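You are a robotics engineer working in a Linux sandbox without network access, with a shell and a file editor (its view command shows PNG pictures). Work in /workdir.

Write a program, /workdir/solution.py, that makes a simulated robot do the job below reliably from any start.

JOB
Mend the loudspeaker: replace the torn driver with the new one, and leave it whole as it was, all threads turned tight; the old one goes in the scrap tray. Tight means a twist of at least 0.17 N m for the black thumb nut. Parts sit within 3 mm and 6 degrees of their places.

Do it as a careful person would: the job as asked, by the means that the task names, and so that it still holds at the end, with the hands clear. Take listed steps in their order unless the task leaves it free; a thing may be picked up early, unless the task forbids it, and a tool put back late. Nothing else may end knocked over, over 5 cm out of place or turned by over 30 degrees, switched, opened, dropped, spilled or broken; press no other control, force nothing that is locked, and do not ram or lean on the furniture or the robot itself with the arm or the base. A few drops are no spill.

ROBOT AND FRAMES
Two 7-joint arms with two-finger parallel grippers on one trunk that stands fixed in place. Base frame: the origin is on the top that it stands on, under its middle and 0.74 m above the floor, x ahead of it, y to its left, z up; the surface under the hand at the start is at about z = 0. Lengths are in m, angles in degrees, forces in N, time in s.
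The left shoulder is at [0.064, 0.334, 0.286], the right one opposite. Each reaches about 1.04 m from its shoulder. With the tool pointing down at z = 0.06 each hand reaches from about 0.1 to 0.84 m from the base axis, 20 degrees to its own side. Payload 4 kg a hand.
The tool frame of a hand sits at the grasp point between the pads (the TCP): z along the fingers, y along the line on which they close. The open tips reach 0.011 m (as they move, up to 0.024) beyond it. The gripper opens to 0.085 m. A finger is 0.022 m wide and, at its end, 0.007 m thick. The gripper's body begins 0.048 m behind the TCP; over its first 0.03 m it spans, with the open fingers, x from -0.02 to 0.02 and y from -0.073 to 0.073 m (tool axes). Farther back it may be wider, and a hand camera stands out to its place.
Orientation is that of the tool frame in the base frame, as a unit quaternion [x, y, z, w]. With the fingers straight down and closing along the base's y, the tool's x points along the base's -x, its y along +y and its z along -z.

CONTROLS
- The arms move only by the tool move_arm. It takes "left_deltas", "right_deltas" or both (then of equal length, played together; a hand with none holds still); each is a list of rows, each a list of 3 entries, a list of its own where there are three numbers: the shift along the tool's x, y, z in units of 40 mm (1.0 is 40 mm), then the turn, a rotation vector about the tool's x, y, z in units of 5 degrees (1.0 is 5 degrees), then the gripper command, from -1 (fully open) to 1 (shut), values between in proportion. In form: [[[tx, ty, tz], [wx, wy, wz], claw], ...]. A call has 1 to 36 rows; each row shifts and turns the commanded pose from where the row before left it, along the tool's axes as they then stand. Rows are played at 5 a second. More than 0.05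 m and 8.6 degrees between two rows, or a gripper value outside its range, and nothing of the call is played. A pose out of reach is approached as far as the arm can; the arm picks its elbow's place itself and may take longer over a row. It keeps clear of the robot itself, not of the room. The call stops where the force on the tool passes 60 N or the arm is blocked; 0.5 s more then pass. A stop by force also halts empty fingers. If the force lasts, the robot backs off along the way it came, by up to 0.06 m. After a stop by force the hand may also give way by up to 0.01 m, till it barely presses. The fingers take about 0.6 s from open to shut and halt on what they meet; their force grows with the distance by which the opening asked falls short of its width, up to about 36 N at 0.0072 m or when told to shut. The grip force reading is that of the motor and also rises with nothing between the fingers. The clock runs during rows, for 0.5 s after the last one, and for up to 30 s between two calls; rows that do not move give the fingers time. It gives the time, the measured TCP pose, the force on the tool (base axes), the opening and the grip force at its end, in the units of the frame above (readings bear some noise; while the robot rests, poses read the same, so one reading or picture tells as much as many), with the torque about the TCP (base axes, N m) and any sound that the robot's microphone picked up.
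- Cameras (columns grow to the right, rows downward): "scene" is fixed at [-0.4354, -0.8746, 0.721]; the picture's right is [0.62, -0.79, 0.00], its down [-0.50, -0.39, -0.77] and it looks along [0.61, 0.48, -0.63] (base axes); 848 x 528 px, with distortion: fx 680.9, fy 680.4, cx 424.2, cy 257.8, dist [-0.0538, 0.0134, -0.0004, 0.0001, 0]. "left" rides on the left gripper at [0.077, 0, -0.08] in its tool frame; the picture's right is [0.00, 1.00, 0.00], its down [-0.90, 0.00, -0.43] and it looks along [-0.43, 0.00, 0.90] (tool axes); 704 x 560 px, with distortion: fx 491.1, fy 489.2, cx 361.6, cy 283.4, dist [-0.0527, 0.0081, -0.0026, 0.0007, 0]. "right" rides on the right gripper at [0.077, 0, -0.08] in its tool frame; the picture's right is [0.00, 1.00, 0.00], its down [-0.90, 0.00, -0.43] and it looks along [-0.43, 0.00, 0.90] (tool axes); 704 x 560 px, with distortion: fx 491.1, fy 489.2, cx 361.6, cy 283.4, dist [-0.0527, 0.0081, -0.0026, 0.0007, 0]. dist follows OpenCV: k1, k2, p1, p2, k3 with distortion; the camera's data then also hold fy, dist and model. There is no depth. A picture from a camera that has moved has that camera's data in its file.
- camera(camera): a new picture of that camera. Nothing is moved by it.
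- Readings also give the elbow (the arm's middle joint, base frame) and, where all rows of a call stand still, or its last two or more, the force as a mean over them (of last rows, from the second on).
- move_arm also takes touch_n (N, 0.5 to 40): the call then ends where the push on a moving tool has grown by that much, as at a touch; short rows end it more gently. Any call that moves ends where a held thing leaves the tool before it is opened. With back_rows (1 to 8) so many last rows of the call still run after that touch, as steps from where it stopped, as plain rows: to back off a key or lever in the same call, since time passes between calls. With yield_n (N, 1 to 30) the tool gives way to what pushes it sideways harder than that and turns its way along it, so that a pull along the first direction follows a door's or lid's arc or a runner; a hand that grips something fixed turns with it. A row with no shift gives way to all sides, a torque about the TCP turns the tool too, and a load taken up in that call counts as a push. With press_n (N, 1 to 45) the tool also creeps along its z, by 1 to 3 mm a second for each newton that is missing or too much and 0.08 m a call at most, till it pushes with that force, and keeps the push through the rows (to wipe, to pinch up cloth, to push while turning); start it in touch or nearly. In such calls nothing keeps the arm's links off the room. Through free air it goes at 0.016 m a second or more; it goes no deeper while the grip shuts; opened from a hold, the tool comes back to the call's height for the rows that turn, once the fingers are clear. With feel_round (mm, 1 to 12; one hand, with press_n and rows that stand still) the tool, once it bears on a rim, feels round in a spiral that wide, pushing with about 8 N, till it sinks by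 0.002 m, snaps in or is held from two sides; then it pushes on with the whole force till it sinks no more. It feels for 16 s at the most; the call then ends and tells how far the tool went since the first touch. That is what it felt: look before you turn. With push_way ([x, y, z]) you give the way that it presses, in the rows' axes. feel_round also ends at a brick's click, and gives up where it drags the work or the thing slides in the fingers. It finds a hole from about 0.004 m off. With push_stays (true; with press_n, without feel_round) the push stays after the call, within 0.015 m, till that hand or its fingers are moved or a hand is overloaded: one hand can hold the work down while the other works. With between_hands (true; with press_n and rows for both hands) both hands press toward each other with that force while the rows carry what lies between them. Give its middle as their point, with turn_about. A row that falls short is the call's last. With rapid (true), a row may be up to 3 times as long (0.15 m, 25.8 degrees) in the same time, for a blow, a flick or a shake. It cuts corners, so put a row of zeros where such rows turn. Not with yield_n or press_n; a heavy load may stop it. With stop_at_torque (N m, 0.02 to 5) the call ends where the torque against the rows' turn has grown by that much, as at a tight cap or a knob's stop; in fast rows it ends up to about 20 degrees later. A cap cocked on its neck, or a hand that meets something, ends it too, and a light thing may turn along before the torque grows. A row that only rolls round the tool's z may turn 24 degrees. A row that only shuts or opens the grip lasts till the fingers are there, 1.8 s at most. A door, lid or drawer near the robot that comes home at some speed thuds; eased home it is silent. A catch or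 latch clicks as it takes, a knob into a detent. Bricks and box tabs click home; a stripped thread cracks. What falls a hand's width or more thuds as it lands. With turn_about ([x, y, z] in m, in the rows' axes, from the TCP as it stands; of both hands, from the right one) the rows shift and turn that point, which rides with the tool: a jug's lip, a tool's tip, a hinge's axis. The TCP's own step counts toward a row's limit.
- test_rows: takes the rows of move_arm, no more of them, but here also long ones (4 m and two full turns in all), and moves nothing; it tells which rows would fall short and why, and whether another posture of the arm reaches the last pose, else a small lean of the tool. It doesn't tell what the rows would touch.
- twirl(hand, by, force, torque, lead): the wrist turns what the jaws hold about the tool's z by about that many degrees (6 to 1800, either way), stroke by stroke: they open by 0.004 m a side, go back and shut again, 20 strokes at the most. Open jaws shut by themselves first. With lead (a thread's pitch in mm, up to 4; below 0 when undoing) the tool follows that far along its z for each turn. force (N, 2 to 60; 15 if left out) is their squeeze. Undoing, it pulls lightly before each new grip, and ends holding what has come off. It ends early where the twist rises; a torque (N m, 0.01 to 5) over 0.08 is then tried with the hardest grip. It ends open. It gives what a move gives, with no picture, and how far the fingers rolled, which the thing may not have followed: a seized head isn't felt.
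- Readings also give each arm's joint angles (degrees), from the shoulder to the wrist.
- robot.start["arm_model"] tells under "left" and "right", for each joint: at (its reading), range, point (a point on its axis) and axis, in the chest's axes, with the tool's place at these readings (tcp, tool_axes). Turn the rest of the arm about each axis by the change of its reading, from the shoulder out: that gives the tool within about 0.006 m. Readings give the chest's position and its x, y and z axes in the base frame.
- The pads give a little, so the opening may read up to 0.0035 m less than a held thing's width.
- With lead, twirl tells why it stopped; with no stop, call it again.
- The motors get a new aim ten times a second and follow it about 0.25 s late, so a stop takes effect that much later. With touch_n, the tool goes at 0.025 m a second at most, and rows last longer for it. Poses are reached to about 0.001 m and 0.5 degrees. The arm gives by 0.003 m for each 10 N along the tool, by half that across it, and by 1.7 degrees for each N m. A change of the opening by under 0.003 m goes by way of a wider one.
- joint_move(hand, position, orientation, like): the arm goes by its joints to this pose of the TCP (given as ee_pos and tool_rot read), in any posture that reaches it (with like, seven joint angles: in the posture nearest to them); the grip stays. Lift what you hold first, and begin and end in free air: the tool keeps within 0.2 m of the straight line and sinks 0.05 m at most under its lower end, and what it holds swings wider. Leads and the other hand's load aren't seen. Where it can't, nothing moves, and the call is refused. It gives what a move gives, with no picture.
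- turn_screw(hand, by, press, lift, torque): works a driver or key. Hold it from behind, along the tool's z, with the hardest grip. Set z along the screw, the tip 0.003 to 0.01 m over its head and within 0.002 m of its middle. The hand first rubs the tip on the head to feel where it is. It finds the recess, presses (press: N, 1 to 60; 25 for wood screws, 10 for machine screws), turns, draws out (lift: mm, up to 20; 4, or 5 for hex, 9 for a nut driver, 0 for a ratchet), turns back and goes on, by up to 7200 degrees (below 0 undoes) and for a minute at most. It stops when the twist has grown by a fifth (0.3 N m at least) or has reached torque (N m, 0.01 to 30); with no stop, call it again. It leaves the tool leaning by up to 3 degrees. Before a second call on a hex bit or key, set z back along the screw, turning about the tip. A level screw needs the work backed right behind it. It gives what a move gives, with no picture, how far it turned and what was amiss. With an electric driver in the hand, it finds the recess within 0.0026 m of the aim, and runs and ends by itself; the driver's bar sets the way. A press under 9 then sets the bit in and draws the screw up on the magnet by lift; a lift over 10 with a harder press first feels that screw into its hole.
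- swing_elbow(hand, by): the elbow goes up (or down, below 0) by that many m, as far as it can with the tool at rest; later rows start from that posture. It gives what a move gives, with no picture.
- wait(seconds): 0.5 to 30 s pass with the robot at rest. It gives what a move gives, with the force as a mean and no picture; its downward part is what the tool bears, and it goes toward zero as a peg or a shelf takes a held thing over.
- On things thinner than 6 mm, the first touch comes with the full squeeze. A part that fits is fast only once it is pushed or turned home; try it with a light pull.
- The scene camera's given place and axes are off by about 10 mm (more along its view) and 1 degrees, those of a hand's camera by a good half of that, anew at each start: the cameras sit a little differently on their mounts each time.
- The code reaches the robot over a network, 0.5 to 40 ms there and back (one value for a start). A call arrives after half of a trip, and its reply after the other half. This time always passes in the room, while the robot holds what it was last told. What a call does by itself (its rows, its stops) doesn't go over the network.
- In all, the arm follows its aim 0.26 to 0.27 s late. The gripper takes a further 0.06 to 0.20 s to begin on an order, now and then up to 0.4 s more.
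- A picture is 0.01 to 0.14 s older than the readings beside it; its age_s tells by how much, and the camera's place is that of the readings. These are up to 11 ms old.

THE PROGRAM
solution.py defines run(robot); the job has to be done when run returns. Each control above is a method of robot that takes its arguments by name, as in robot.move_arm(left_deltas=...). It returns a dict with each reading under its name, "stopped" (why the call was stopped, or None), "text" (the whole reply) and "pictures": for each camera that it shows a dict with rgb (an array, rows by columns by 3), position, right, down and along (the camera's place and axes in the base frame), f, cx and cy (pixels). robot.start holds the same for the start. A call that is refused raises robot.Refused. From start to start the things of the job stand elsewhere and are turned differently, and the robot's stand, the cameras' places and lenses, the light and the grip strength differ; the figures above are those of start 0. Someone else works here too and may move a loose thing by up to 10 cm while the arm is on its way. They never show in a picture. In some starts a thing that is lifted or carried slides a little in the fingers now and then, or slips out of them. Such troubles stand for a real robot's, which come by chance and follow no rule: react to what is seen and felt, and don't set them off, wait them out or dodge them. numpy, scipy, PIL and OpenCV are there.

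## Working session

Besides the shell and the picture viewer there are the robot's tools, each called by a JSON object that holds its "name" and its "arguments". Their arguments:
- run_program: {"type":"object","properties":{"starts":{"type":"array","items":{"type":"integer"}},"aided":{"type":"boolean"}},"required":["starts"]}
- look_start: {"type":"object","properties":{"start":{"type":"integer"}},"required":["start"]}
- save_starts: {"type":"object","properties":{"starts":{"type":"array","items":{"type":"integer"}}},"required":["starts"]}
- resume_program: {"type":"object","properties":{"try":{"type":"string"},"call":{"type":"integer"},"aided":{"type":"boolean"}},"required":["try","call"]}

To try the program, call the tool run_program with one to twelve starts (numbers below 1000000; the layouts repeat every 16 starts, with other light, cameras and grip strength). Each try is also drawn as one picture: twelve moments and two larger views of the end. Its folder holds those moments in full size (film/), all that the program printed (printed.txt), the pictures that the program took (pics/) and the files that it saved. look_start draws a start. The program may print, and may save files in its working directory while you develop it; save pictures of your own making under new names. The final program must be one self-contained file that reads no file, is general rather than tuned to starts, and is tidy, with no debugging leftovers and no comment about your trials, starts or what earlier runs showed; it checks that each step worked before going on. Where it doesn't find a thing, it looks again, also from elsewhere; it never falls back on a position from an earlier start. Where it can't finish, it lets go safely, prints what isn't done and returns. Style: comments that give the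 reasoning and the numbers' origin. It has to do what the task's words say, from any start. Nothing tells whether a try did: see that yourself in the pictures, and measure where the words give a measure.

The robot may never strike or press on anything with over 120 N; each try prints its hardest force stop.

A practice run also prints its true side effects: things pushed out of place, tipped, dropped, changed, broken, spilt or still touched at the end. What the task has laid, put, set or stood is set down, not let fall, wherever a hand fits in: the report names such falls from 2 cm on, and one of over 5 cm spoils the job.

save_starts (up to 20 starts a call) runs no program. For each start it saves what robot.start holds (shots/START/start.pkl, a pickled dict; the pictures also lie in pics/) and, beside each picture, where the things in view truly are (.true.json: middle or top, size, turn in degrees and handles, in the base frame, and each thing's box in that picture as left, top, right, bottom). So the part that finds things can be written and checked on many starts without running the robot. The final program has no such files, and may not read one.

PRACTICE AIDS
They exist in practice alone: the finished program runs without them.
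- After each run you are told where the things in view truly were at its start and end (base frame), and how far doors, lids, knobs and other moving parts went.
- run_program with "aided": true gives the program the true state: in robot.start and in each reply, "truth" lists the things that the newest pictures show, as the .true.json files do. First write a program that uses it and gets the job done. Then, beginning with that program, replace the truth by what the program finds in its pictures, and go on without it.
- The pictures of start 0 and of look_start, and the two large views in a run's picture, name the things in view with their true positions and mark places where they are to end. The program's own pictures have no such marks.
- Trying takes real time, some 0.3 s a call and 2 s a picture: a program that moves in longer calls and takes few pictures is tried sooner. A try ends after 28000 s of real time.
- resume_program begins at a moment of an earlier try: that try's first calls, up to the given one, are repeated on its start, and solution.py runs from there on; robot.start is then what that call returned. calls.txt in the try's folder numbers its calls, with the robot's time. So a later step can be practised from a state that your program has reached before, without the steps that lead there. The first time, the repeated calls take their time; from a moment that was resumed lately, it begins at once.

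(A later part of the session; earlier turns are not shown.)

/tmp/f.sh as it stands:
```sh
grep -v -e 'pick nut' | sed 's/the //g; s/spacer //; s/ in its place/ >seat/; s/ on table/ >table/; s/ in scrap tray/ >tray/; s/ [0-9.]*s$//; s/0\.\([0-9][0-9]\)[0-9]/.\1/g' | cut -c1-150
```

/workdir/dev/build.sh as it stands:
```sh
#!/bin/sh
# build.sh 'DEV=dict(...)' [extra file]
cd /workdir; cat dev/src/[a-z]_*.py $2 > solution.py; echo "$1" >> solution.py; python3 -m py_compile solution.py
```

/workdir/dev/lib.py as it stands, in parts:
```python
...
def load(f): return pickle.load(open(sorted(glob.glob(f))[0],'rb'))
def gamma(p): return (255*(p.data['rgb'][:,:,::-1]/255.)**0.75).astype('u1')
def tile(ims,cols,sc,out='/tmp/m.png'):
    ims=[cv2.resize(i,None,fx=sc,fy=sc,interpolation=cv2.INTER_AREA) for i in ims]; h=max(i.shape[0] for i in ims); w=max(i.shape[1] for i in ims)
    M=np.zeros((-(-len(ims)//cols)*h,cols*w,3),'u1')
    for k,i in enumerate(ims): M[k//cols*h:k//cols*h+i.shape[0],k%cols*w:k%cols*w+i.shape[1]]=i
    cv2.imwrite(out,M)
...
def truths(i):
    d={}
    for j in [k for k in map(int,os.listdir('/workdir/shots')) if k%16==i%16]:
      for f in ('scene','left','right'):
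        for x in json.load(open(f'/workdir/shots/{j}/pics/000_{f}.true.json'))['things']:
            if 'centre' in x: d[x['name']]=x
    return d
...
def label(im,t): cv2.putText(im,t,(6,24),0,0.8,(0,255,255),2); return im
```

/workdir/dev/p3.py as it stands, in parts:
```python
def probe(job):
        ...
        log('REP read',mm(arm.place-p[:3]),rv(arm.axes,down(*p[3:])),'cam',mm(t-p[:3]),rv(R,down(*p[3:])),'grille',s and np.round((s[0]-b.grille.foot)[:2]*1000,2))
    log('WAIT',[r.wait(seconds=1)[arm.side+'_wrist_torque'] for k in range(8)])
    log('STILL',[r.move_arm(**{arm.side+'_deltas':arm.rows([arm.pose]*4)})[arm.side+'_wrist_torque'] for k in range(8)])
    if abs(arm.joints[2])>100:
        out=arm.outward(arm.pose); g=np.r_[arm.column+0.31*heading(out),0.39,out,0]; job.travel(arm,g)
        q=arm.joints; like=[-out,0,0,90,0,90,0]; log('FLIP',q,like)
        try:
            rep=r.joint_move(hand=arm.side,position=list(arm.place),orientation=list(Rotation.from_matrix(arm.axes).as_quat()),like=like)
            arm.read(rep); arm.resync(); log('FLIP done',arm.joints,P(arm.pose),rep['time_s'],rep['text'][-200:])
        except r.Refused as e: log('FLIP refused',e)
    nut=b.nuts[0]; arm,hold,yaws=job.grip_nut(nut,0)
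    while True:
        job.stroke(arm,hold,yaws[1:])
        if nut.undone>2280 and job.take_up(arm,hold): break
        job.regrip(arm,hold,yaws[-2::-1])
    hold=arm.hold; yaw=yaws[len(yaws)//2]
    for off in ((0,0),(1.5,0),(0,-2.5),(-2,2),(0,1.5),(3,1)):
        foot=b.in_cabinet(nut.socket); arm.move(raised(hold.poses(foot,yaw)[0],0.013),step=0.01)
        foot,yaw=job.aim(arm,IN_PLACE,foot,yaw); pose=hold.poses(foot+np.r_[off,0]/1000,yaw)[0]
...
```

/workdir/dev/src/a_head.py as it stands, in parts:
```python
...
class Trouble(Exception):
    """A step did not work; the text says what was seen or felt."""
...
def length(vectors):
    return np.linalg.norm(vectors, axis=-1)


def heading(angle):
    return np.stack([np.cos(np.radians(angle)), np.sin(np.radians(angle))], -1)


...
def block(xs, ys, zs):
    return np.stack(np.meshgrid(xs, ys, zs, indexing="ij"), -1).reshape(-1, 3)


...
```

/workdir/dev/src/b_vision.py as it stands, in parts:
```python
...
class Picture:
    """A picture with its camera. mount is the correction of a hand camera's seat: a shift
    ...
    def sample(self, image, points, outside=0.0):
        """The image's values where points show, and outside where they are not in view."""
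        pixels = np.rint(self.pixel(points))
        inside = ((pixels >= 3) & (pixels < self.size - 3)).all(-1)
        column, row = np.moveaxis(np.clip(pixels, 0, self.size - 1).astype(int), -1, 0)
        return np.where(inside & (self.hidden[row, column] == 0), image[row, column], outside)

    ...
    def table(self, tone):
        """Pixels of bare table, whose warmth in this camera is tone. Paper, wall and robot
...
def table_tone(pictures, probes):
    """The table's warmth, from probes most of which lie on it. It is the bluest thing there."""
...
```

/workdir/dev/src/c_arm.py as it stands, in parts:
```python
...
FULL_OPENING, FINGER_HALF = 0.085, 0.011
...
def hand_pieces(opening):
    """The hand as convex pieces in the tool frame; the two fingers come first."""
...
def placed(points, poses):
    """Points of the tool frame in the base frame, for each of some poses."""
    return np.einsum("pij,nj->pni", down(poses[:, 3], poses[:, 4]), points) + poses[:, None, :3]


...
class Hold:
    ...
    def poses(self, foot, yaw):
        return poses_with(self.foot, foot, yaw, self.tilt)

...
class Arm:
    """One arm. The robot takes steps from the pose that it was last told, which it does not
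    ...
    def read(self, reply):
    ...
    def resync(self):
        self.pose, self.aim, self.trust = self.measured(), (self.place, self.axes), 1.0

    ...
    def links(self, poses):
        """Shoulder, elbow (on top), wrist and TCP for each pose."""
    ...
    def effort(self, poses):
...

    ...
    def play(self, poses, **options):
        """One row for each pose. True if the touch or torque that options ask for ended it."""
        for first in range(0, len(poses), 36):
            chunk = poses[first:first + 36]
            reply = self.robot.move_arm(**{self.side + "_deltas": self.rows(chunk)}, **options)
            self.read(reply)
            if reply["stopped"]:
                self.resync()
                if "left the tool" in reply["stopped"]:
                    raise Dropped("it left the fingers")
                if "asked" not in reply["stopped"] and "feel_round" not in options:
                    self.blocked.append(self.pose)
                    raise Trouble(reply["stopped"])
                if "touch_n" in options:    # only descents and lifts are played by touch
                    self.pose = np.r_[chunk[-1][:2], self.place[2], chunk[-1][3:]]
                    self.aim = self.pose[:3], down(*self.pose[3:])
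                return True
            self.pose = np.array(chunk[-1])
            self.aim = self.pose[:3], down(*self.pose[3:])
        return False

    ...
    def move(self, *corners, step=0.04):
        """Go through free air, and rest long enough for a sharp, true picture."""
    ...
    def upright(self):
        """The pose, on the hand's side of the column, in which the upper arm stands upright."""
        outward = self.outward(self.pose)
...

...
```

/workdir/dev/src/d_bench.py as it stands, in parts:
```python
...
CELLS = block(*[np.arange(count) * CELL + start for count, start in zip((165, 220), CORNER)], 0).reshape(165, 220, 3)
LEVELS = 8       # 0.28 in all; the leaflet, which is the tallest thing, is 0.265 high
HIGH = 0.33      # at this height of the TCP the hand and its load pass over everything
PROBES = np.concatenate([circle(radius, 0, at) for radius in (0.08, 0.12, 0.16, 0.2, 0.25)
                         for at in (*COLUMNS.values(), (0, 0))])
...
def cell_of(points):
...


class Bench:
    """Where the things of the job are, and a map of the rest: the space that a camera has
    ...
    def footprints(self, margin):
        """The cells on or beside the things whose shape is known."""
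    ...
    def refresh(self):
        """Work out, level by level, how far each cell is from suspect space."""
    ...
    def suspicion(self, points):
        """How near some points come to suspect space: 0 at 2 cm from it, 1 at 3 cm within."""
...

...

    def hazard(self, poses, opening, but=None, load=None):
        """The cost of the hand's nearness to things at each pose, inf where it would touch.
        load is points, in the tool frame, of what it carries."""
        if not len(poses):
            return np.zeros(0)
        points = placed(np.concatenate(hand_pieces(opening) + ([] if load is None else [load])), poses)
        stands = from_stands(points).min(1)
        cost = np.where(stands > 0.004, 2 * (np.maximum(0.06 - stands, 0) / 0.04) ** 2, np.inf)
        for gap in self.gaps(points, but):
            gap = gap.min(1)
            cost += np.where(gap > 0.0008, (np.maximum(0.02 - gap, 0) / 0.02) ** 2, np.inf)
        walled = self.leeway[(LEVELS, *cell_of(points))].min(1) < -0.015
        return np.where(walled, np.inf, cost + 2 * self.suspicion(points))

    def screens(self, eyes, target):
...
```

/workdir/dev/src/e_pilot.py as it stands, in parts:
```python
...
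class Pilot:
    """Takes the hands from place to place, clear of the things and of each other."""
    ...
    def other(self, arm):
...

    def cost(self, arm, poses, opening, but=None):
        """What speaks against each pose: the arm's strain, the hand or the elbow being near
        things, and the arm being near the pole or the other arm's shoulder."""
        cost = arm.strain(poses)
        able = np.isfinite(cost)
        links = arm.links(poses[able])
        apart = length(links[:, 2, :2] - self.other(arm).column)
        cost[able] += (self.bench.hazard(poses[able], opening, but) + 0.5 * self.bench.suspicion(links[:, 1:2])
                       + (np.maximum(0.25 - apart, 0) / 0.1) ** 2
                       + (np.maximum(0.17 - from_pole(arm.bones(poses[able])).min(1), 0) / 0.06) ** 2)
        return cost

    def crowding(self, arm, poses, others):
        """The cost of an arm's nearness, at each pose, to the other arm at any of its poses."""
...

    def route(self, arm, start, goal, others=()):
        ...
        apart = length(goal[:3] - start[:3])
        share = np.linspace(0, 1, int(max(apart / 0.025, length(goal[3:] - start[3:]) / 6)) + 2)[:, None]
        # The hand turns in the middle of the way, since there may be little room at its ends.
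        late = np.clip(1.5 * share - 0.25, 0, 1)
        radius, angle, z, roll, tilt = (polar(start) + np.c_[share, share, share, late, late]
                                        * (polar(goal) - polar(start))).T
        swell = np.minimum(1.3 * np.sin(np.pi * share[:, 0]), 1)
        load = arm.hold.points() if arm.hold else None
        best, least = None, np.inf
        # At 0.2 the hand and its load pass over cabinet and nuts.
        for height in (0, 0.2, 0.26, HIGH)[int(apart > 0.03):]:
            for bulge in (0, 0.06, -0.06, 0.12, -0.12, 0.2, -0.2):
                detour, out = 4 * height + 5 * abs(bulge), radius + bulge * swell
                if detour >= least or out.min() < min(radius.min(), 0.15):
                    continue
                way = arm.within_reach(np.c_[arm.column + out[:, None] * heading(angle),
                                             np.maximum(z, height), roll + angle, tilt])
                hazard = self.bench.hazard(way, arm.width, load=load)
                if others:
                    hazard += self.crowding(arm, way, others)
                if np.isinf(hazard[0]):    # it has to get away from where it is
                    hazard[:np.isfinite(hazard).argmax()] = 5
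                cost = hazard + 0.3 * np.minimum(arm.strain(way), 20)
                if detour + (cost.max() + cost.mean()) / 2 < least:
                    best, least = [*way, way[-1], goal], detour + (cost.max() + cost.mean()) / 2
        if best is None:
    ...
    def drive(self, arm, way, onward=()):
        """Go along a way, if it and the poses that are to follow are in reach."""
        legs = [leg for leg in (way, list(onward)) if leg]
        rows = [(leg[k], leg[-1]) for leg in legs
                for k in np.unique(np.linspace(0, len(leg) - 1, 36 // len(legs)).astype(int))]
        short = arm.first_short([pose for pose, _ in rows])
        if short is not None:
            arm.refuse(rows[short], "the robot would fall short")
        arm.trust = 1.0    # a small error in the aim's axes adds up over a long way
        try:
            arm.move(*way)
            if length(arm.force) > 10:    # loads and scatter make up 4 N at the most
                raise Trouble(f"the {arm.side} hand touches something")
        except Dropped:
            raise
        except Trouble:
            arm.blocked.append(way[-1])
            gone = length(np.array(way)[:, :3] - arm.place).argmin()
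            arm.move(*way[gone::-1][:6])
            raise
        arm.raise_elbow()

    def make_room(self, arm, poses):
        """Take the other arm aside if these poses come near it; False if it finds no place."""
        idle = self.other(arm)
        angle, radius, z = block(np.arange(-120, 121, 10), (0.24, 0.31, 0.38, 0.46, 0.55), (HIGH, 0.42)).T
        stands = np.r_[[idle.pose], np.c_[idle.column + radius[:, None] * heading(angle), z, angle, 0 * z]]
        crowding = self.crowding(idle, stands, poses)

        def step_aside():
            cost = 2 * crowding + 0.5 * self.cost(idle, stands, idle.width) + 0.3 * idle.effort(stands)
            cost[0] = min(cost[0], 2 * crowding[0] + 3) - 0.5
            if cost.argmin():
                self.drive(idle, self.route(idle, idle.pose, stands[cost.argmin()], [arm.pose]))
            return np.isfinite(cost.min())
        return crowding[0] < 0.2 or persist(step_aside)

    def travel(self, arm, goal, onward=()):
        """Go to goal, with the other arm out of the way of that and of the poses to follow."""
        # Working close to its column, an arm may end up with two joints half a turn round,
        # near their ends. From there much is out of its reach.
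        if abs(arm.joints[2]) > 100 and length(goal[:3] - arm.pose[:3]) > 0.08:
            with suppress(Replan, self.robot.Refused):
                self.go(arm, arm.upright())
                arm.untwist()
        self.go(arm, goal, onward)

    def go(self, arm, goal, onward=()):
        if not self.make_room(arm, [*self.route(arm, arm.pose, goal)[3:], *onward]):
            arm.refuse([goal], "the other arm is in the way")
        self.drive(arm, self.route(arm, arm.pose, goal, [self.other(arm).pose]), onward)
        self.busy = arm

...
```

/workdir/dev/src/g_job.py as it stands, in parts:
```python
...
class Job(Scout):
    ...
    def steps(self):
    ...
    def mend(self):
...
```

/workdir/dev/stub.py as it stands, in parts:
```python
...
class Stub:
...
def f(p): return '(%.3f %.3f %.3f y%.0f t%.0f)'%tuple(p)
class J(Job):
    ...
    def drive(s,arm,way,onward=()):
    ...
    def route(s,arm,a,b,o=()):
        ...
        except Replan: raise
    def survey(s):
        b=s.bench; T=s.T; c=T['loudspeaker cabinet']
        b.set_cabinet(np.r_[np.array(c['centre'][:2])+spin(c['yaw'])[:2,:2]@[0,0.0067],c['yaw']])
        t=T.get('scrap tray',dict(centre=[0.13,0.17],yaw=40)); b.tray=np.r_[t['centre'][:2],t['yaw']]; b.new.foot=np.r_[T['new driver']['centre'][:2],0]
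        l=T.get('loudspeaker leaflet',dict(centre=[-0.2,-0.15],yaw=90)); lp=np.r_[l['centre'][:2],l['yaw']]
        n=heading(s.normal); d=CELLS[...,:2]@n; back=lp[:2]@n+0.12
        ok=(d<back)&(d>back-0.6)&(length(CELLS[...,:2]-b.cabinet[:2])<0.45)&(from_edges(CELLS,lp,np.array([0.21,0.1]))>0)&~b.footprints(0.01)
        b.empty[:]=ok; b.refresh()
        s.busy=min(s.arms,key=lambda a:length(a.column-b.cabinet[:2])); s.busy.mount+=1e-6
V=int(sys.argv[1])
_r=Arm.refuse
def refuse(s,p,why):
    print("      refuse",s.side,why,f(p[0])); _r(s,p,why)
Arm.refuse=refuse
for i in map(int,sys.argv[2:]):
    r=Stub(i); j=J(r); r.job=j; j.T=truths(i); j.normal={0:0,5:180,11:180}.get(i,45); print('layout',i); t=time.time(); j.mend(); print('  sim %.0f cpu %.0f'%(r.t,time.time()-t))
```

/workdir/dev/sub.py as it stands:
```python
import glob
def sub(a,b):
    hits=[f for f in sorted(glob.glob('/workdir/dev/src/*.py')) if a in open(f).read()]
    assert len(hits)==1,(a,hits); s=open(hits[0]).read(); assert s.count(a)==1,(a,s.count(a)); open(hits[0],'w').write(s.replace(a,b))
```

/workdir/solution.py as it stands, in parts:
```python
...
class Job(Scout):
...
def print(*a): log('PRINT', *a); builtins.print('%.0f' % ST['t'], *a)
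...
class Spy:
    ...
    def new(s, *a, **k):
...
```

```bash
cd /workdir; cat > /tmp/e.py <<'E'
s=open('/workdir/dev/src/e_pilot.py').read()
def cut(a,b,new):
    global s
    i=s.index(a); j=s.index(b,i) if b else len(s); s=s[:i]+new+s[j:]
cut("        crowding = self.crowding(idle, stands, poses)","    def travel",'''        crowding = self.crowding(idle, stands, poses)
        if crowding[0] < 0.2:
            return True
        cost = 2 * crowding + 0.5 * self.cost(idle, stands, idle.width) + 0.3 * idle.effort(stands)
        cost[0] = min(cost[0], 2 * crowding[0] + 3) - 0.5
        for index in np.argsort(cost)[:25]:
            if cost[index] < cost[0]:
                with suppress(Replan):
                    self.drive(idle, self.route(idle, idle.pose, stands[index], [arm.pose]))
                    return True
        return np.isfinite(cost[0])

''')
cut("        if not self.make_room(arm, [*self.route","        self.busy = arm",'''        def drive_to(pose, then=()):
            self.drive(arm, self.route(arm, arm.pose, pose, [self.other(arm).pose]), then)

        def has_room():
            return self.make_room(arm, [*self.route(arm, arm.pose, goal)[3:], *onward])
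        if not has_room():
            with suppress(Replan):    # this arm may itself be what bars the other's way
                drive_to(arm.upright())
            if not has_room():
                arm.refuse([goal], "the other arm is in the way")
        drive_to(goal, onward)
''')
open('/workdir/dev/src/e_pilot.py','w').write(s)
E
python3 /tmp/e.py; python3 dev/stub.py 1 5 11 > /tmp/stub.txt 2>&1; uniq -w 36 -c /tmp/stub.txt | sh /tmp/f.sh | head -90
```

```text
      1 layout 5
      1    turn nut 1 right tilt 0 -76..116 3.0
      1         parked [ 0.2  -0.02]
      1    turn nut 2 right tilt 0 -4..188 1.2
      1         parked [ 0.2  -0.12]
      1    turn nut 3 right tilt 0 36..228 1.7
      1         parked [-0.06  0.18]
      1    pick grille >table left (.15 .15 .11 y-75 t-12) (.08 -.16 .02 y-0 t-12) 1.6 1.0
      1    pick ring >table left (.15 .15 .11 y-70 t-12) (-.16 .17 .02 y-160 t-12) 1.4 1.1
      1    pick torn driver >tray right (.15 .15 .10 y105 t12) (.22 .41 .05 y100 t12) 1.8 1.1
      1    pick new driver >seat right (.01 .11 .05 y120 t-12) (.15 .15 .10 y-70 t-12) 3.4 2.3
     35       refuse left no way is clear (.35 .43 .42 y20 t0)
      1       refuse right other arm is in way (.01 .11 .08 y120 t-12)
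      1    pick new driver >seat right (.01 .11 .04 y55 t-6) (.15 .15 .10 y45 t-6) 4.2 2.1
      4       refuse left no way is clear (.24 .48 .33 y40 t0)
      1    pick ring >seat left (-.16 .17 .02 y-160 t-12) (.15 .15 .11 y-70 t-12) 1.1 1.4
      1    pick grille >seat left (.08 -.16 .02 y5 t-12) (.15 .15 .11 y-70 t-12) 1.0 1.6
      1 The loudspeaker is mended.
      1   sim 1383 cpu 18
      1 layout 11
      1    turn nut 1 left tilt 0 -33..71 6.4
      1         parked [ 0.2  -0.06]
      1    turn nut 2 left tilt 0 -65..79 2.1
      1         parked [ 0.22 -0.24]
      1    turn nut 3 left tilt 0 -168..24 1.6
      1         parked [ 0.2  -0.36]
      1    pick grille >table left (.10 -.17 .11 y-180 t30) (.14 -.49 .02 y-120 t30) 2.6 2.8
      1       refuse left no way is clear (.14 -.49 .06 y-120 t30)
      1    pick grille >table left (.09 -.17 .11 y0 t-18) (-.06 .15 .02 y-160 t-18) 2.3 2.2
      1       refuse left no way is clear (-.06 .15 .06 y-160 t-18)
      1    pick grille >table right (.08 -.16 .11 y-60 t18) (.14 -.50 .02 y-200 t18) 3.2 1.9
      1    pick ring >table right (.08 -.16 .11 y-60 t18) (-.12 -.45 .02 y-20 t18) 3.0 1.8
      1       refuse right no way is clear (-.12 -.45 .06 y-20 t18)
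      1    pick ring >table right (.09 -.16 .11 y55 t-12) (-.12 -.45 .02 y-200 t-12) 2.6 2.3
      1       refuse right no way is clear (-.12 -.45 .06 y-200 t-12)
      1    pick ring >table right (.10 -.17 .11 y5 t-30) (-.08 -.45 .02 y-200 t-30) 2.9 2.6
      1       refuse right no way is clear (-.08 -.45 .06 y-200 t-30)
      1    pick ring >table right (.09 -.16 .11 y55 t-12) (-.03 .16 .02 y0 t-12) 2.6 2.4
      1    pick torn driver >tray right (.09 -.16 .10 y55 t-12) (.13 .16 .05 y-25 t-12) 3.1 0.4
      1    pick new driver >seat right (.17 .04 .05 y65 t-12) (.09 -.16 .10 y55 t-12) 1.0 3.1
      1    pick ring >seat right (-.03 .16 .02 y10 t-12) (.09 -.16 .11 y55 t-12) 2.3 2.6
      1    pick grille >seat right (.14 -.50 .02 y-200 t18) (.08 -.16 .11 y-60 t18) 1.9 3.2
      1       refuse left other arm is in way (.20 -.06 .07 y-70 t0)
      1       refuse left other arm is in way (.20 -.06 .07 y-135 t0)
      1       refuse left other arm is in way (.20 -.06 .07 y60 t0)
      1       refuse left other arm is in way (.20 -.06 .07 y-200 t0)
      1       refuse left other arm is in way (.20 -.06 .07 y-5 t0)
      1       refuse left other arm is in way (.20 -.06 .07 y-100 t0)
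      1       refuse left other arm is in way (.20 -.06 .07 y-155 t0)
      1       refuse left other arm is in way (.20 -.06 .07 y85 t0)
      1       refuse left other arm is in way (.20 -.06 .07 y-45 t0)
      1       refuse left other arm is in way (.20 -.06 .07 y20 t0)
      1       refuse left other arm is in way (.20 -.06 .07 y-230 t0)
      1       refuse left other arm is in way (.20 -.06 .07 y-105 t0)
      1       refuse left other arm is in way (.20 -.06 .07 y-185 t0)
      1       refuse left other arm is in way (.20 -.06 .07 y45 t0)
      1       refuse left other arm is in way (.20 -.06 .07 y-25 t0)
      1       refuse left other arm is in way (.20 -.06 .07 y90 t0)
      1       refuse left other arm is in way (.20 -.06 .07 y-75 t0)
      1       refuse left other arm is in way (.20 -.06 .07 y-160 t0)
      1       refuse left other arm is in way (.20 -.06 .07 y-225 t0)
      1       refuse left other arm is in way (.20 -.06 .07 y10 t0)
      1       refuse left other arm is in way (.20 -.06 .07 y-125 t0)
      1       refuse left other arm is in way (.20 -.06 .07 y-50 t0)
      1       refuse left other arm is in way (.20 -.06 .07 y65 t0)
      1       refuse left other arm is in way (.20 -.06 .07 y-205 t0)
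      1       refuse left other arm is in way (.20 -.06 .07 y0 t0)
      1 Trying to screw on nut 1: no arm gets there
      1       refuse left other arm is in way (.20 -.06 .07 y-70 t0)
      1       refuse left other arm is in way (.20 -.06 .07 y-135 t0)
      1       refuse left other arm is in way (.20 -.06 .07 y60 t0)
      1       refuse left other arm is in way (.20 -.06 .07 y-200 t0)
      1       refuse left other arm is in way (.20 -.06 .07 y-5 t0)
      1       refuse left other arm is in way (.20 -.06 .07 y-100 t0)
      1       refuse left other arm is in way (.20 -.06 .07 y-155 t0)
      1       refuse left other arm is in way (.20 -.06 .07 y85 t0)
      1       refuse left other arm is in way (.20 -.06 .07 y-45 t0)
      1       refuse left other arm is in way (.20 -.06 .07 y20 t0)
      1       refuse left other arm is in way (.20 -.06 .07 y-230 t0)
      1       refuse left other arm is in way (.20 -.06 .07 y-105 t0)
      1       refuse left other arm is in way (.20 -.06 .07 y-185 t0)
      1       refuse left other arm is in way (.20 -.06 .07 y45 t0)
      1       refuse left other arm is in way (.20 -.06 .07 y-25 t0)
      1       refuse left other arm is in way (.20 -.06 .07 y90 t0)
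      1       refuse left other arm is in way (.20 -.06 .07 y-75 t0)
      1       refuse left other arm is in way (.20 -.06 .07 y-160 t0)
      1       refuse left other arm is in way (.20 -.06 .07 y-225 t0)
      1       refuse left other arm is in way (.20 -.06 .07 y10 t0)
      1       refuse left other arm is in way (.20 -.06 .07 y-125 t0)
      1       refuse left other arm is in way (.20 -.06 .07 y-50 t0)
```

```bash
cd /workdir; cat > /tmp/c.py <<'E'
exec(open('/workdir/dev/lib.py').read())
ims=[]
for s in (11,5,0,8):
    d=load(f'/workdir/runs/014_start{s}/state_01.pkl'); b=Bench(d['bench']['open_spots']); b.__dict__.update(d['bench']); b.empty=np.unpackbits(d['empty'])[:b.empty.size].reshape(b.empty.shape)>0
    for p,v in zip(b.parts,d['parts']): p.mounted,p.foot,p.yaw,p.undone=v
    b.refresh()
    st=load(f'/workdir/shots/{s}/start.pkl'); pic=Picture(st['pictures']['scene']); tone=table_tone([pic],PROBES); sc=pic.sample(pic.table(tone),CELLS)>0
    im=np.zeros((*CELLS.shape[:2],3),'u1'); im[b.leeway[-1]>0]=(70,70,70); im[sc]+=np.array((0,0,120),'u1'); im[b.bare]+=np.array((0,120,0),'u1'); im[b.footprints(0)]=(255,128,0)
    im=cv2.resize(im[::-1,::-1],None,fx=2.4,fy=2.4,interpolation=cv2.INTER_NEAREST); ims+=[label(im,str(s)),cv2.resize(gamma(pic),(528,329))]
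tile(ims,4,0.8)
E
python3 /tmp/c.py
```

```text
(no output)
```

View /tmp/m.png

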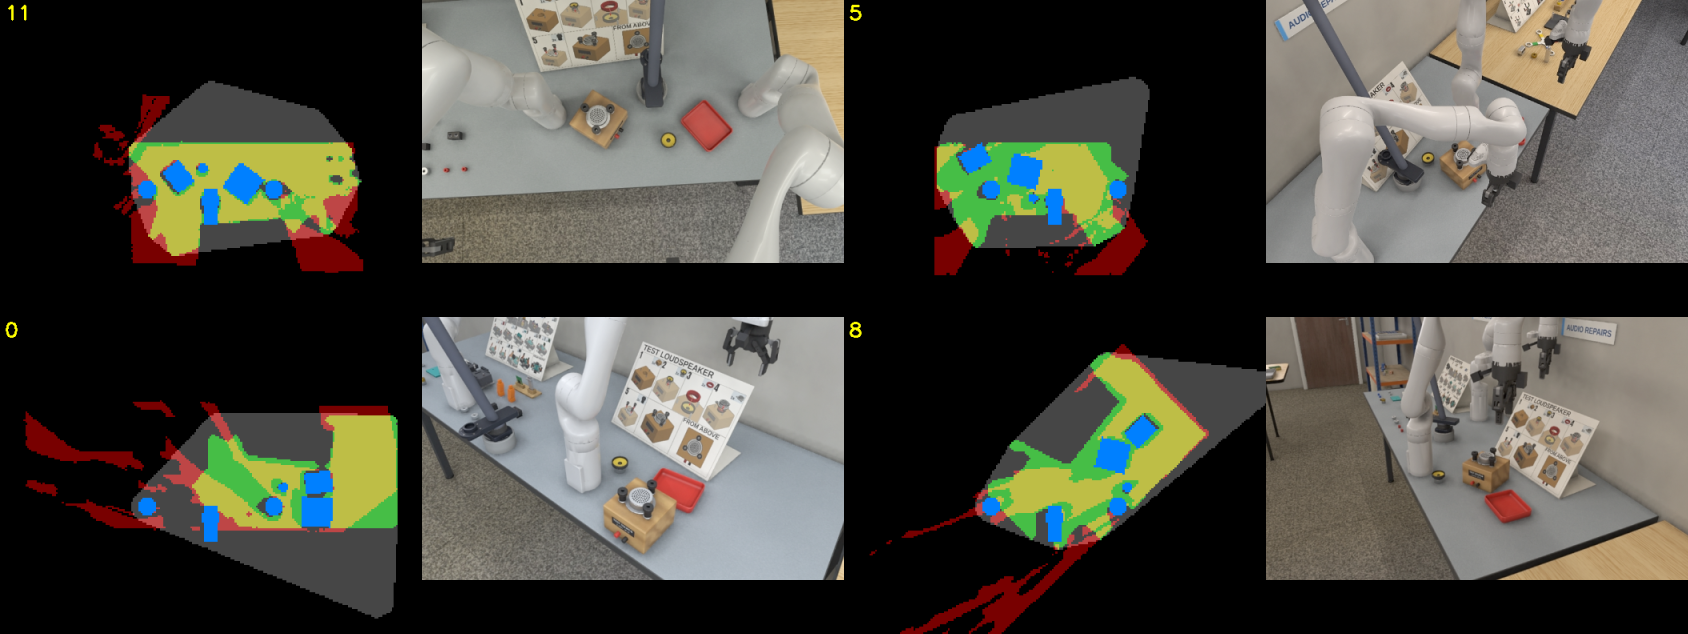

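```bash
cd /workdir; python3 - <<'E'
s=open('/workdir/dev/stub.py').read()
s=s.replace("        b.empty[:]=ok; b.refresh()\n","""        b.empty[:]=ok
        fs=[f for f in sorted(glob.glob('/workdir/runs/*/state_01.pkl')) if int(f.split('_start')[1].split('/')[0])%16==s.layout%16]
        if fs:
            d=pickle.load(open(fs[-1],'rb')); b.empty=np.unpackbits(d['empty'])[:b.empty.size].reshape(b.empty.shape)>0; b.tray=d['bench']['tray']
        b.refresh()
""").replace("j.T=truths(i);","j.T=truths(i); j.layout=i;")
open('/workdir/dev/stub.py','w').write(s)
E
python3 dev/stub.py 1 5 11 0 8 > /tmp/stub.txt 2>&1; uniq -w 36 -c /tmp/stub.txt | sh /tmp/f.sh | uniq -w 30 | head -90
```

```text
      1 layout 5
      1    turn nut 1 right tilt 0 -76..116 3.0
      1         parked [ 0.22 -0.02]
      1    turn nut 2 right tilt 0 -28..164 0.9
      1         parked [ 0.22 -0.08]
      1    turn nut 3 right tilt 0 -68..124 1.6
      1         parked [0.18 0.02]
      1    pick grille >table right (.15 .16 .11 y45 t-18) (.16 -.17 .02 y60 t-18) 1.9 1.1
      1    pick ring >table right (.15 .15 .11 y105 t6) (.24 .27 .02 y80 t6) 1.3 2.0
      1    pick torn driver >tray right (.15 .15 .10 y105 t12) (.22 .41 .05 y105 t12) 1.8 1.0
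      2       refuse left no way is clear (-.12 -.18 .42 y-110 t0)
      1    pick new driver >seat right (.01 .11 .04 y90 t-6) (.15 .15 .10 y45 t-6) 3.8 2.1
      1    pick ring >seat right (.24 .27 .02 y95 t6) (.15 .15 .11 y105 t6) 1.9 1.3
      1    pick grille >seat right (.16 -.17 .02 y60 t-18) (.15 .16 .11 y45 t-18) 1.1 1.9
      1 The loudspeaker is mended.
      1   sim 1308 cpu 11
      1 layout 11
      1    turn nut 1 left tilt 0 -33..71 6.4
      1         parked [ 0.22 -0.08]
      1    turn nut 2 left tilt 0 -65..79 2.1
      1         parked [ 0.22 -0.26]
      1    turn nut 3 left tilt 0 -168..24 1.6
      1         parked [ 0.22 -0.02]
      1    pick grille >table left (.09 -.17 .11 y0 t-18) (-.08 .16 .02 y-180 t-18) 2.3 0.9
      1       refuse left no way is clear (-.08 .16 .06 y-180 t-18)
      1    pick grille >table left (.09 -.16 .11 y-65 t18) (.20 -.43 .02 y-120 t18) 2.1 1.4
      1       refuse left other arm is in way (.09 -.16 .15 y-65 t18)
      1    pick grille >table left (.09 -.17 .11 y-180 t18) (.20 -.43 .02 y-120 t18) 2.3 1.4
      1       refuse left other arm is in way (.09 -.17 .15 y-180 t18)
      1    pick grille >table left (.09 -.17 .11 y50 t-6) (-.16 .15 .02 y-140 t-6) 2.3 1.4
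      1       refuse left no way is clear (-.16 .15 .06 y-140 t-6)
      1    pick grille >table left (.09 -.16 .11 y-125 t12) (-.12 .16 .02 y0 t12) 3.4 1.2
      1       refuse left no way is clear (-.12 .16 .06 y-0 t12)
      2       refuse left other arm is in way (.20 -.39 .06 y-140 t12)
      1    pick ring >table left (.09 -.16 .11 y-65 t12) (.21 -.41 .02 y-80 t12) 1.8 1.7
      1       refuse left no way is clear (.09 -.16 .15 y-65 t12)
      1    pick ring >table left (.09 -.17 .11 y-180 t12) (.21 -.41 .02 y-80 t12) 2.2 1.7
      1       refuse left no way is clear (.09 -.17 .15 y-180 t12)
      1    pick ring >table left (.09 -.17 .11 y0 t-12) (.21 .09 .02 y-100 t-12) 2.2 0.7
      1       refuse left no way is clear (.09 -.17 .15 y0 t-12)
      1    pick ring >table left (.09 -.16 .11 y55 t-12) (.21 .09 .02 y-100 t-12) 2.7 0.7
      1       refuse left no way is clear (.09 -.16 .15 y55 t-12)
      1    pick ring >table left (.09 -.16 .11 y-125 t18) (.20 -.45 .02 y-100 t18) 3.1 2.1
      1       refuse left other arm is in way (.09 -.16 .15 y-125 t18)
      1    pick ring >table left (.09 -.17 .11 y-10 t6) (.22 -.37 .02 y-140 t6) 3.3 1.5
      1    pick torn driver >tray left (.09 -.17 .11 y0 t-18) (.12 .16 .05 y-70 t-18) 2.5 0.8
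      1    pick new driver >seat left (.17 .04 .04 y-5 t-6) (.09 -.17 .10 y55 t-6) 0.2 2.6
      1    pick ring >seat left (.22 -.37 .02 y-135 t12) (.09 -.16 .11 y-65 t12) 1.3 1.8
      1    pick grille >seat left (-.10 .19 .02 y-160 t-18) (.09 -.17 .11 y-5 t-18) 1.2 2.3
      1       refuse left no way is clear (.09 -.17 .15 y-5 t-18)
      1    pick grille >seat left (-.10 .19 .02 y-100 t-12) (.09 -.16 .11 y55 t-12) 3.2 2.8
      1       refuse left no way is clear (-.10 .19 .06 y-100 t-12)
      1    pick grille >seat left (-.10 .19 .02 y-280 t12) (.09 -.16 .11 y-125 t12) 3.0 2.9
      1       refuse left no way is clear (.09 -.16 .15 y-125 t12)
      1    pick grille >seat left (-.10 .19 .02 y-155 t-18) (.09 -.17 .11 y-0 t-18) 1.5 4.9
      1       refuse left no way is clear (.09 -.17 .15 y-0 t-18)
      1    pick grille >seat left (-.10 .19 .02 y-160 t-30) (.10 -.17 .11 y-5 t-30) 3.2 4.4
      1       refuse left no way is clear (.10 -.17 .15 y-5 t-30)
      1    pick grille >seat right (-.09 .19 .02 y145 t18) (.08 -.16 .11 y-60 t18) 2.9 3.2
      1       refuse left other arm is in way (.22 -.08 .07 y-75 t0)
      1 Trying to screw on nut 1: no arm gets there
      1       refuse left other arm is in way (.22 -.08 .07 y-75 t0)
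      1 Trying to screw on nut 1: no arm gets there
      1       refuse left other arm is in way (.22 -.08 .07 y-75 t0)
      1 Trying to screw on nut 1: no arm gets there
      1       refuse left other arm is in way (.22 -.08 .07 y-75 t0)
      1 Trying to screw on nut 1: no arm gets there
      1 Not done: screw on nut 1; screw on nut 2; screw on nut 3
      1   sim 1137 cpu 66
      1 layout 0
      1    turn nut 1 right tilt 0 -190..2 1.4
      1         parked [ 0.04 -0.7 ]
      1    turn nut 2 right tilt -5 -186..-26 3.5
      1         parked [ 0.12 -0.72]
      1    turn nut 3 right tilt 0 -158..34 1.2
      1         parked [ 0.06 -0.78]
      1    pick grille >table right (.02 -.55 .11 y-120 t-12) (.24 -.76 .02 y-60 t-12) 1.4 0.5
      1    pick ring >table right (.02 -.55 .11 y-120 t-6) (.12 -.86 .02 y-40 t-6) 1.4 0.5
      1    pick torn driver >tray right (.02 -.55 .10 y-120 t-12) (.18 -.56 .05 y-135 t-12) 1.8 0.4
      1    pick new driver >seat right (.16 -.39 .04 y-60 t-30) (.02 -.56 .10 y-110 t-30) 2.7 3.1
      1    pick ring >seat right (.11 -.86 .02 y-140 t-6) (.02 -.55 .11 y-120 t-6) 0.5 1.4
      1    pick grille >seat right (.24 -.76 .02 y-60 t-12) (.02 -.55 .11 y-120 t-12) 0.5 1.4
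      1 The loudspeaker is mended.
      1   sim 1315 cpu 6
      1 layout 8
      1    turn nut 1 right tilt 0 -115..77 1.0
      1         parked [ 0.36 -0.54]
      1    turn nut 2 right tilt 0 -93..99 1.4
      1         parked [ 0.6  -0.42]
      1    turn nut 3 right tilt 0 -97..95 0.9
```

```bash
cd /workdir; cat > /tmp/dbg.py <<'E'
import sys; sys.argv=['x','0']
exec(open('/workdir/dev/stub.py').read())
Arm.refuse=_r
_m=Pilot.make_room
class Stop(Exception): pass
def mr(s,arm,poses):
    r=_m(s,arm,poses)
    if not r and s.bench.grille.mounted and not s.bench.nuts[0].mounted and s.bench.new.mounted:
        idle=s.other(arm); print('arm',f(arm.pose),'idle',f(idle.pose),'poses',f(poses[0]),f(poses[-1]))
        angle, radius, z = block(np.arange(-120, 121, 10), (0.24, 0.31, 0.38, 0.46, 0.55), (HIGH, 0.42)).T
        stands = np.c_[idle.column + radius[:, None] * heading(angle), z, angle, 0 * z]
        c=s.crowding(idle,stands,poses); k=s.cost(idle,stands,idle.width)
        for i in np.argsort(2*c)[:8]: print(f(stands[i]),c[i],k[i])
        print()
        for i in np.argsort(2*c+0.5*k)[:6]:
            try: s.route(idle,idle.pose,stands[i],[arm.pose]); ok=1
            except Replan: ok=0
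            try: s.route(idle,idle.pose,stands[i]); ok2=1
            except Replan: ok2=0
            print(f(stands[i]),c[i],k[i],ok,ok2)
        s.n=getattr(s,'n',0)+1
        if s.n>1: raise Stop
    return r
Pilot.make_room=mr
J.plan_pick=Job.plan_pick; J.plan_turning=Job.plan_turning
i=11; r=Stub(i); j=J(r); r.job=j; j.T=truths(i); j.layout=i; j.normal=180
try: j.mend()
except Stop: pass
E
python3 /tmp/dbg.py
```

```text
        parked [ 0.22 -0.08]
        parked [ 0.22 -0.26]
        parked [ 0.22 -0.02]
arm (0.286 0.248 0.420 y-20 t0) idle (0.089 -0.167 0.157 y-60 t18) poses (0.296 0.221 0.386 y-25 t0) (0.066 -0.208 0.135 y40 t0)
(0.060 -0.880 0.420 y-90 t0) 0.21225575360894294 inf
(-0.036 -0.872 0.420 y-100 t0) 0.21398260674448916 inf
(0.156 -0.872 0.420 y-80 t0) 0.21885374352885945 inf
(-0.128 -0.847 0.420 y-110 t0) 0.22421110946817377 inf
(0.248 -0.847 0.420 y-70 t0) 0.23444214872205854 inf
(-0.215 -0.806 0.420 y-120 t0) 0.24395142312909227 inf
(0.060 -0.880 0.330 y-90 t0) 0.2512126308065531 inf
(-0.036 -0.872 0.330 y-100 t0) 0.25312724155718463 inf

(-0.060 -0.538 0.330 y-120 t0) inf 0.0 1 1
(-0.060 -0.538 0.420 y-120 t0) inf 0.0 1 1
(-0.095 -0.598 0.330 y-120 t0) inf inf 0 0
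(-0.095 -0.598 0.420 y-120 t0) inf inf 0 0
(-0.130 -0.659 0.330 y-120 t0) 1.1572496855639276 inf 0 0
(-0.130 -0.659 0.420 y-120 t0) 1.2118283732459496 inf 0 0
arm (0.355 0.223 0.397 y-20 t0) idle (0.089 -0.167 0.157 y-60 t18) poses (0.357 0.191 0.363 y-25 t0) (0.066 -0.208 0.135 y40 t0)
(0.060 -0.880 0.420 y-90 t0) 0.21225575360894294 inf
(-0.036 -0.872 0.420 y-100 t0) 0.21398260674448916 inf
(0.156 -0.872 0.420 y-80 t0) 0.21885374352885945 inf
(-0.128 -0.847 0.420 y-110 t0) 0.22421110946817377 inf
(0.248 -0.847 0.420 y-70 t0) 0.23444214872205854 inf
(-0.215 -0.806 0.420 y-120 t0) 0.24395142312909227 inf
(0.060 -0.880 0.330 y-90 t0) 0.2512126308065531 inf
(-0.036 -0.872 0.330 y-100 t0) 0.25312724155718463 inf

(-0.060 -0.538 0.330 y-120 t0) inf 1.7290389120132348 1 1
(-0.060 -0.538 0.420 y-120 t0) inf 1.7290389120132348 1 1
(-0.095 -0.598 0.330 y-120 t0) inf inf 0 0
(-0.095 -0.598 0.420 y-120 t0) inf inf 0 0
(-0.130 -0.659 0.330 y-120 t0) 1.1572496855639276 inf 0 0
(-0.130 -0.659 0.420 y-120 t0) 1.2118283732459496 inf 0 0
```

```bash
cd /workdir; cat > /tmp/e.py <<'E'
exec(open('/workdir/dev/sub.py').read())
sub("""    def hazard(self, poses, opening, but=None, load=None):
        \"\"\"The cost of the hand's nearness to things at each pose, inf where it would touch.
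        load is points, in the tool frame, of what it carries.\"\"\"
""", """    def beyond(self, poses):
        \"\"\"How far the hand stands out of the room that is known to be clear of the wall.\"\"\"
        points = placed(np.concatenate(hand_pieces(FULL_OPENING)), np.array(poses))
        return np.maximum(-self.leeway[(LEVELS, *cell_of(points))].min(1) - 0.015, 0)

    def hazard(self, poses, opening, but=None, load=None, venture=0.0):
        \"\"\"The cost of the hand's nearness to things at each pose, inf where it would touch.
        load is points, in the tool frame, of what it carries; venture is how far it may be
        beyond the known room if nothing else will do.\"\"\"
""")
sub("""        walled = self.leeway[(LEVELS, *cell_of(points))].min(1) < -0.015
        return np.where(walled, np.inf, cost + 2 * self.suspicion(points))
""", """        beyond = self.beyond(poses)
        return np.where(beyond > venture, np.inf, cost + 2 * self.suspicion(points) + 20 * (beyond > 0))
""")
sub("def cost(self, arm, poses, opening, but=None):", "def cost(self, arm, poses, opening, **options):")
sub("self.bench.hazard(poses[able], opening, but) + 0.5 * self.bench.suspicion(links[:, 1:2])\n                       + ",
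    "self.bench.hazard(poses[able], opening, **options)\n                       + 0.5 * self.bench.suspicion(links[:, 1:2]) + ")
sub("""        best, least = None, np.inf
        # At 0.2""", """        venture = 1.5 * self.bench.beyond([start, goal]).max()
        best, least = None, np.inf
        # At 0.2""")
sub("self.bench.hazard(way, arm.width, load=load)", "self.bench.hazard(way, arm.width, load=load, venture=venture)")
sub("0.5 * self.cost(idle, stands, idle.width) + 0.3", "0.5 * self.cost(idle, stands, idle.width, venture=0.12) + 0.3")
sub("""        try:
            arm.move(*way)
            if length(arm.force) > 10:    # loads and scatter make up 4 N at the most
                raise Trouble(f"the {arm.side} hand touches something")
""", """        beyond = self.bench.beyond(way)
        sure = np.r_[beyond > beyond[0] + 0.005, True].argmax()    # the rest is gone by touch
        try:
            arm.move(*way[:sure])
            # Loads and scatter make up 4 N at the most.
            if length(arm.force) > 10 or (way[sure:] and arm.play(arm.steps(way[sure:], 0.002), touch_n=4)):
                raise Trouble(f"the {arm.side} hand touches something")
""")
sub("""            gone = length(np.array(way)[:, :3] - arm.place).argmin()
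""", """            arm.resync()
            gone = length(np.array(way)[:, :3] - arm.place).argmin()
""")
sub("""                if "touch_n" in options:    # only descents and lifts are played by touch""", """                if "touch_n" in options:    # the aim stays on the rows' line, which is upright""")
E
python3 /tmp/e.py; python3 dev/stub.py 1 11 > /tmp/stub.txt 2>&1; uniq -w 36 -c /tmp/stub.txt | sh /tmp/f.sh | uniq -w 30 | head -90
```

```text
      1 layout 11
      1    turn nut 1 left tilt 0 -33..71 6.4
      1         parked [ 0.22 -0.08]
      1    turn nut 2 left tilt 0 -65..79 2.1
      1         parked [ 0.22 -0.26]
      1    turn nut 3 left tilt 0 -168..24 1.6
      1         parked [ 0.22 -0.02]
      1    pick grille >table left (.09 -.17 .11 y0 t-18) (-.08 .16 .02 y-180 t-18) 2.3 0.9
      1       refuse left no way is clear (-.08 .16 .06 y-180 t-18)
      1    pick grille >table left (.09 -.16 .11 y-65 t18) (.20 -.43 .02 y-120 t18) 2.1 1.4
      1    pick ring >table left (.09 -.17 .11 y0 t-18) (-.10 .17 .02 y-160 t-18) 2.1 1.1
      1       refuse left no way is clear (-.10 .17 .06 y-160 t-18)
      1    pick ring >table left (.09 -.16 .11 y-65 t12) (-.14 .16 .02 y-20 t12) 1.8 1.4
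      1       refuse left no way is clear (-.14 .16 .06 y-20 t12)
      1    pick ring >table left (.09 -.16 .11 y-65 t12) (.21 .09 .02 y80 t12) 1.8 1.1
      1    pick torn driver >tray left (.09 -.17 .11 y0 t-18) (.12 .16 .05 y-70 t-18) 2.5 0.8
      1    pick new driver >seat left (.17 .04 .04 y-5 t-6) (.09 -.17 .10 y55 t-6) 0.2 2.6
      1    pick ring >seat left (.21 .09 .02 y75 t12) (.09 -.16 .11 y-65 t12) 1.1 1.8
      1    pick grille >seat left (.20 -.43 .02 y-120 t18) (.09 -.16 .11 y-65 t18) 1.4 2.1
      4       refuse right no way is clear (.28 -.41 .42 y-20 t0)
      1 The loudspeaker is mended.
      1   sim 1522 cpu 22
```

```bash
cd /workdir; python3 dev/stub.py 0 0 1 2 3 4 5 6 7 8 9 10 12 13 14 15 2>&1 | grep -v 'pick\|parked\|turn nut' | uniq -w 30 | paste -sd' ' | sed 's/The loudspeaker is mended/ok/g' | fold -w 200; dev/build.sh 'DEV=dict()'
```

```text
layout 0 ok.   sim 1315 cpu 12 layout 1 ok.   sim 1396 cpu 15 layout 2 ok.   sim 1379 cpu 17 layout 3 ok.   sim 1359 cpu 15 layout 4 ok.   sim 1363 cpu 18 layout 5       refuse left no way is clear (-
0.128 -0.187 0.420 y-110 t0) ok.   sim 1308 cpu 18 layout 6 ok.   sim 1335 cpu 18 layout 7 ok.   sim 1367 cpu 14 layout 8 ok.   sim 1308 cpu 14 layout 9 ok.   sim 1380 cpu 15 layout 10 ok.   sim 1358 
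cpu 13 layout 12 ok.   sim 1375 cpu 12 layout 13 ok.   sim 1339 cpu 12 layout 14 ok.   sim 1366 cpu 11 layout 15 ok.   sim 1378 cpu 12
```

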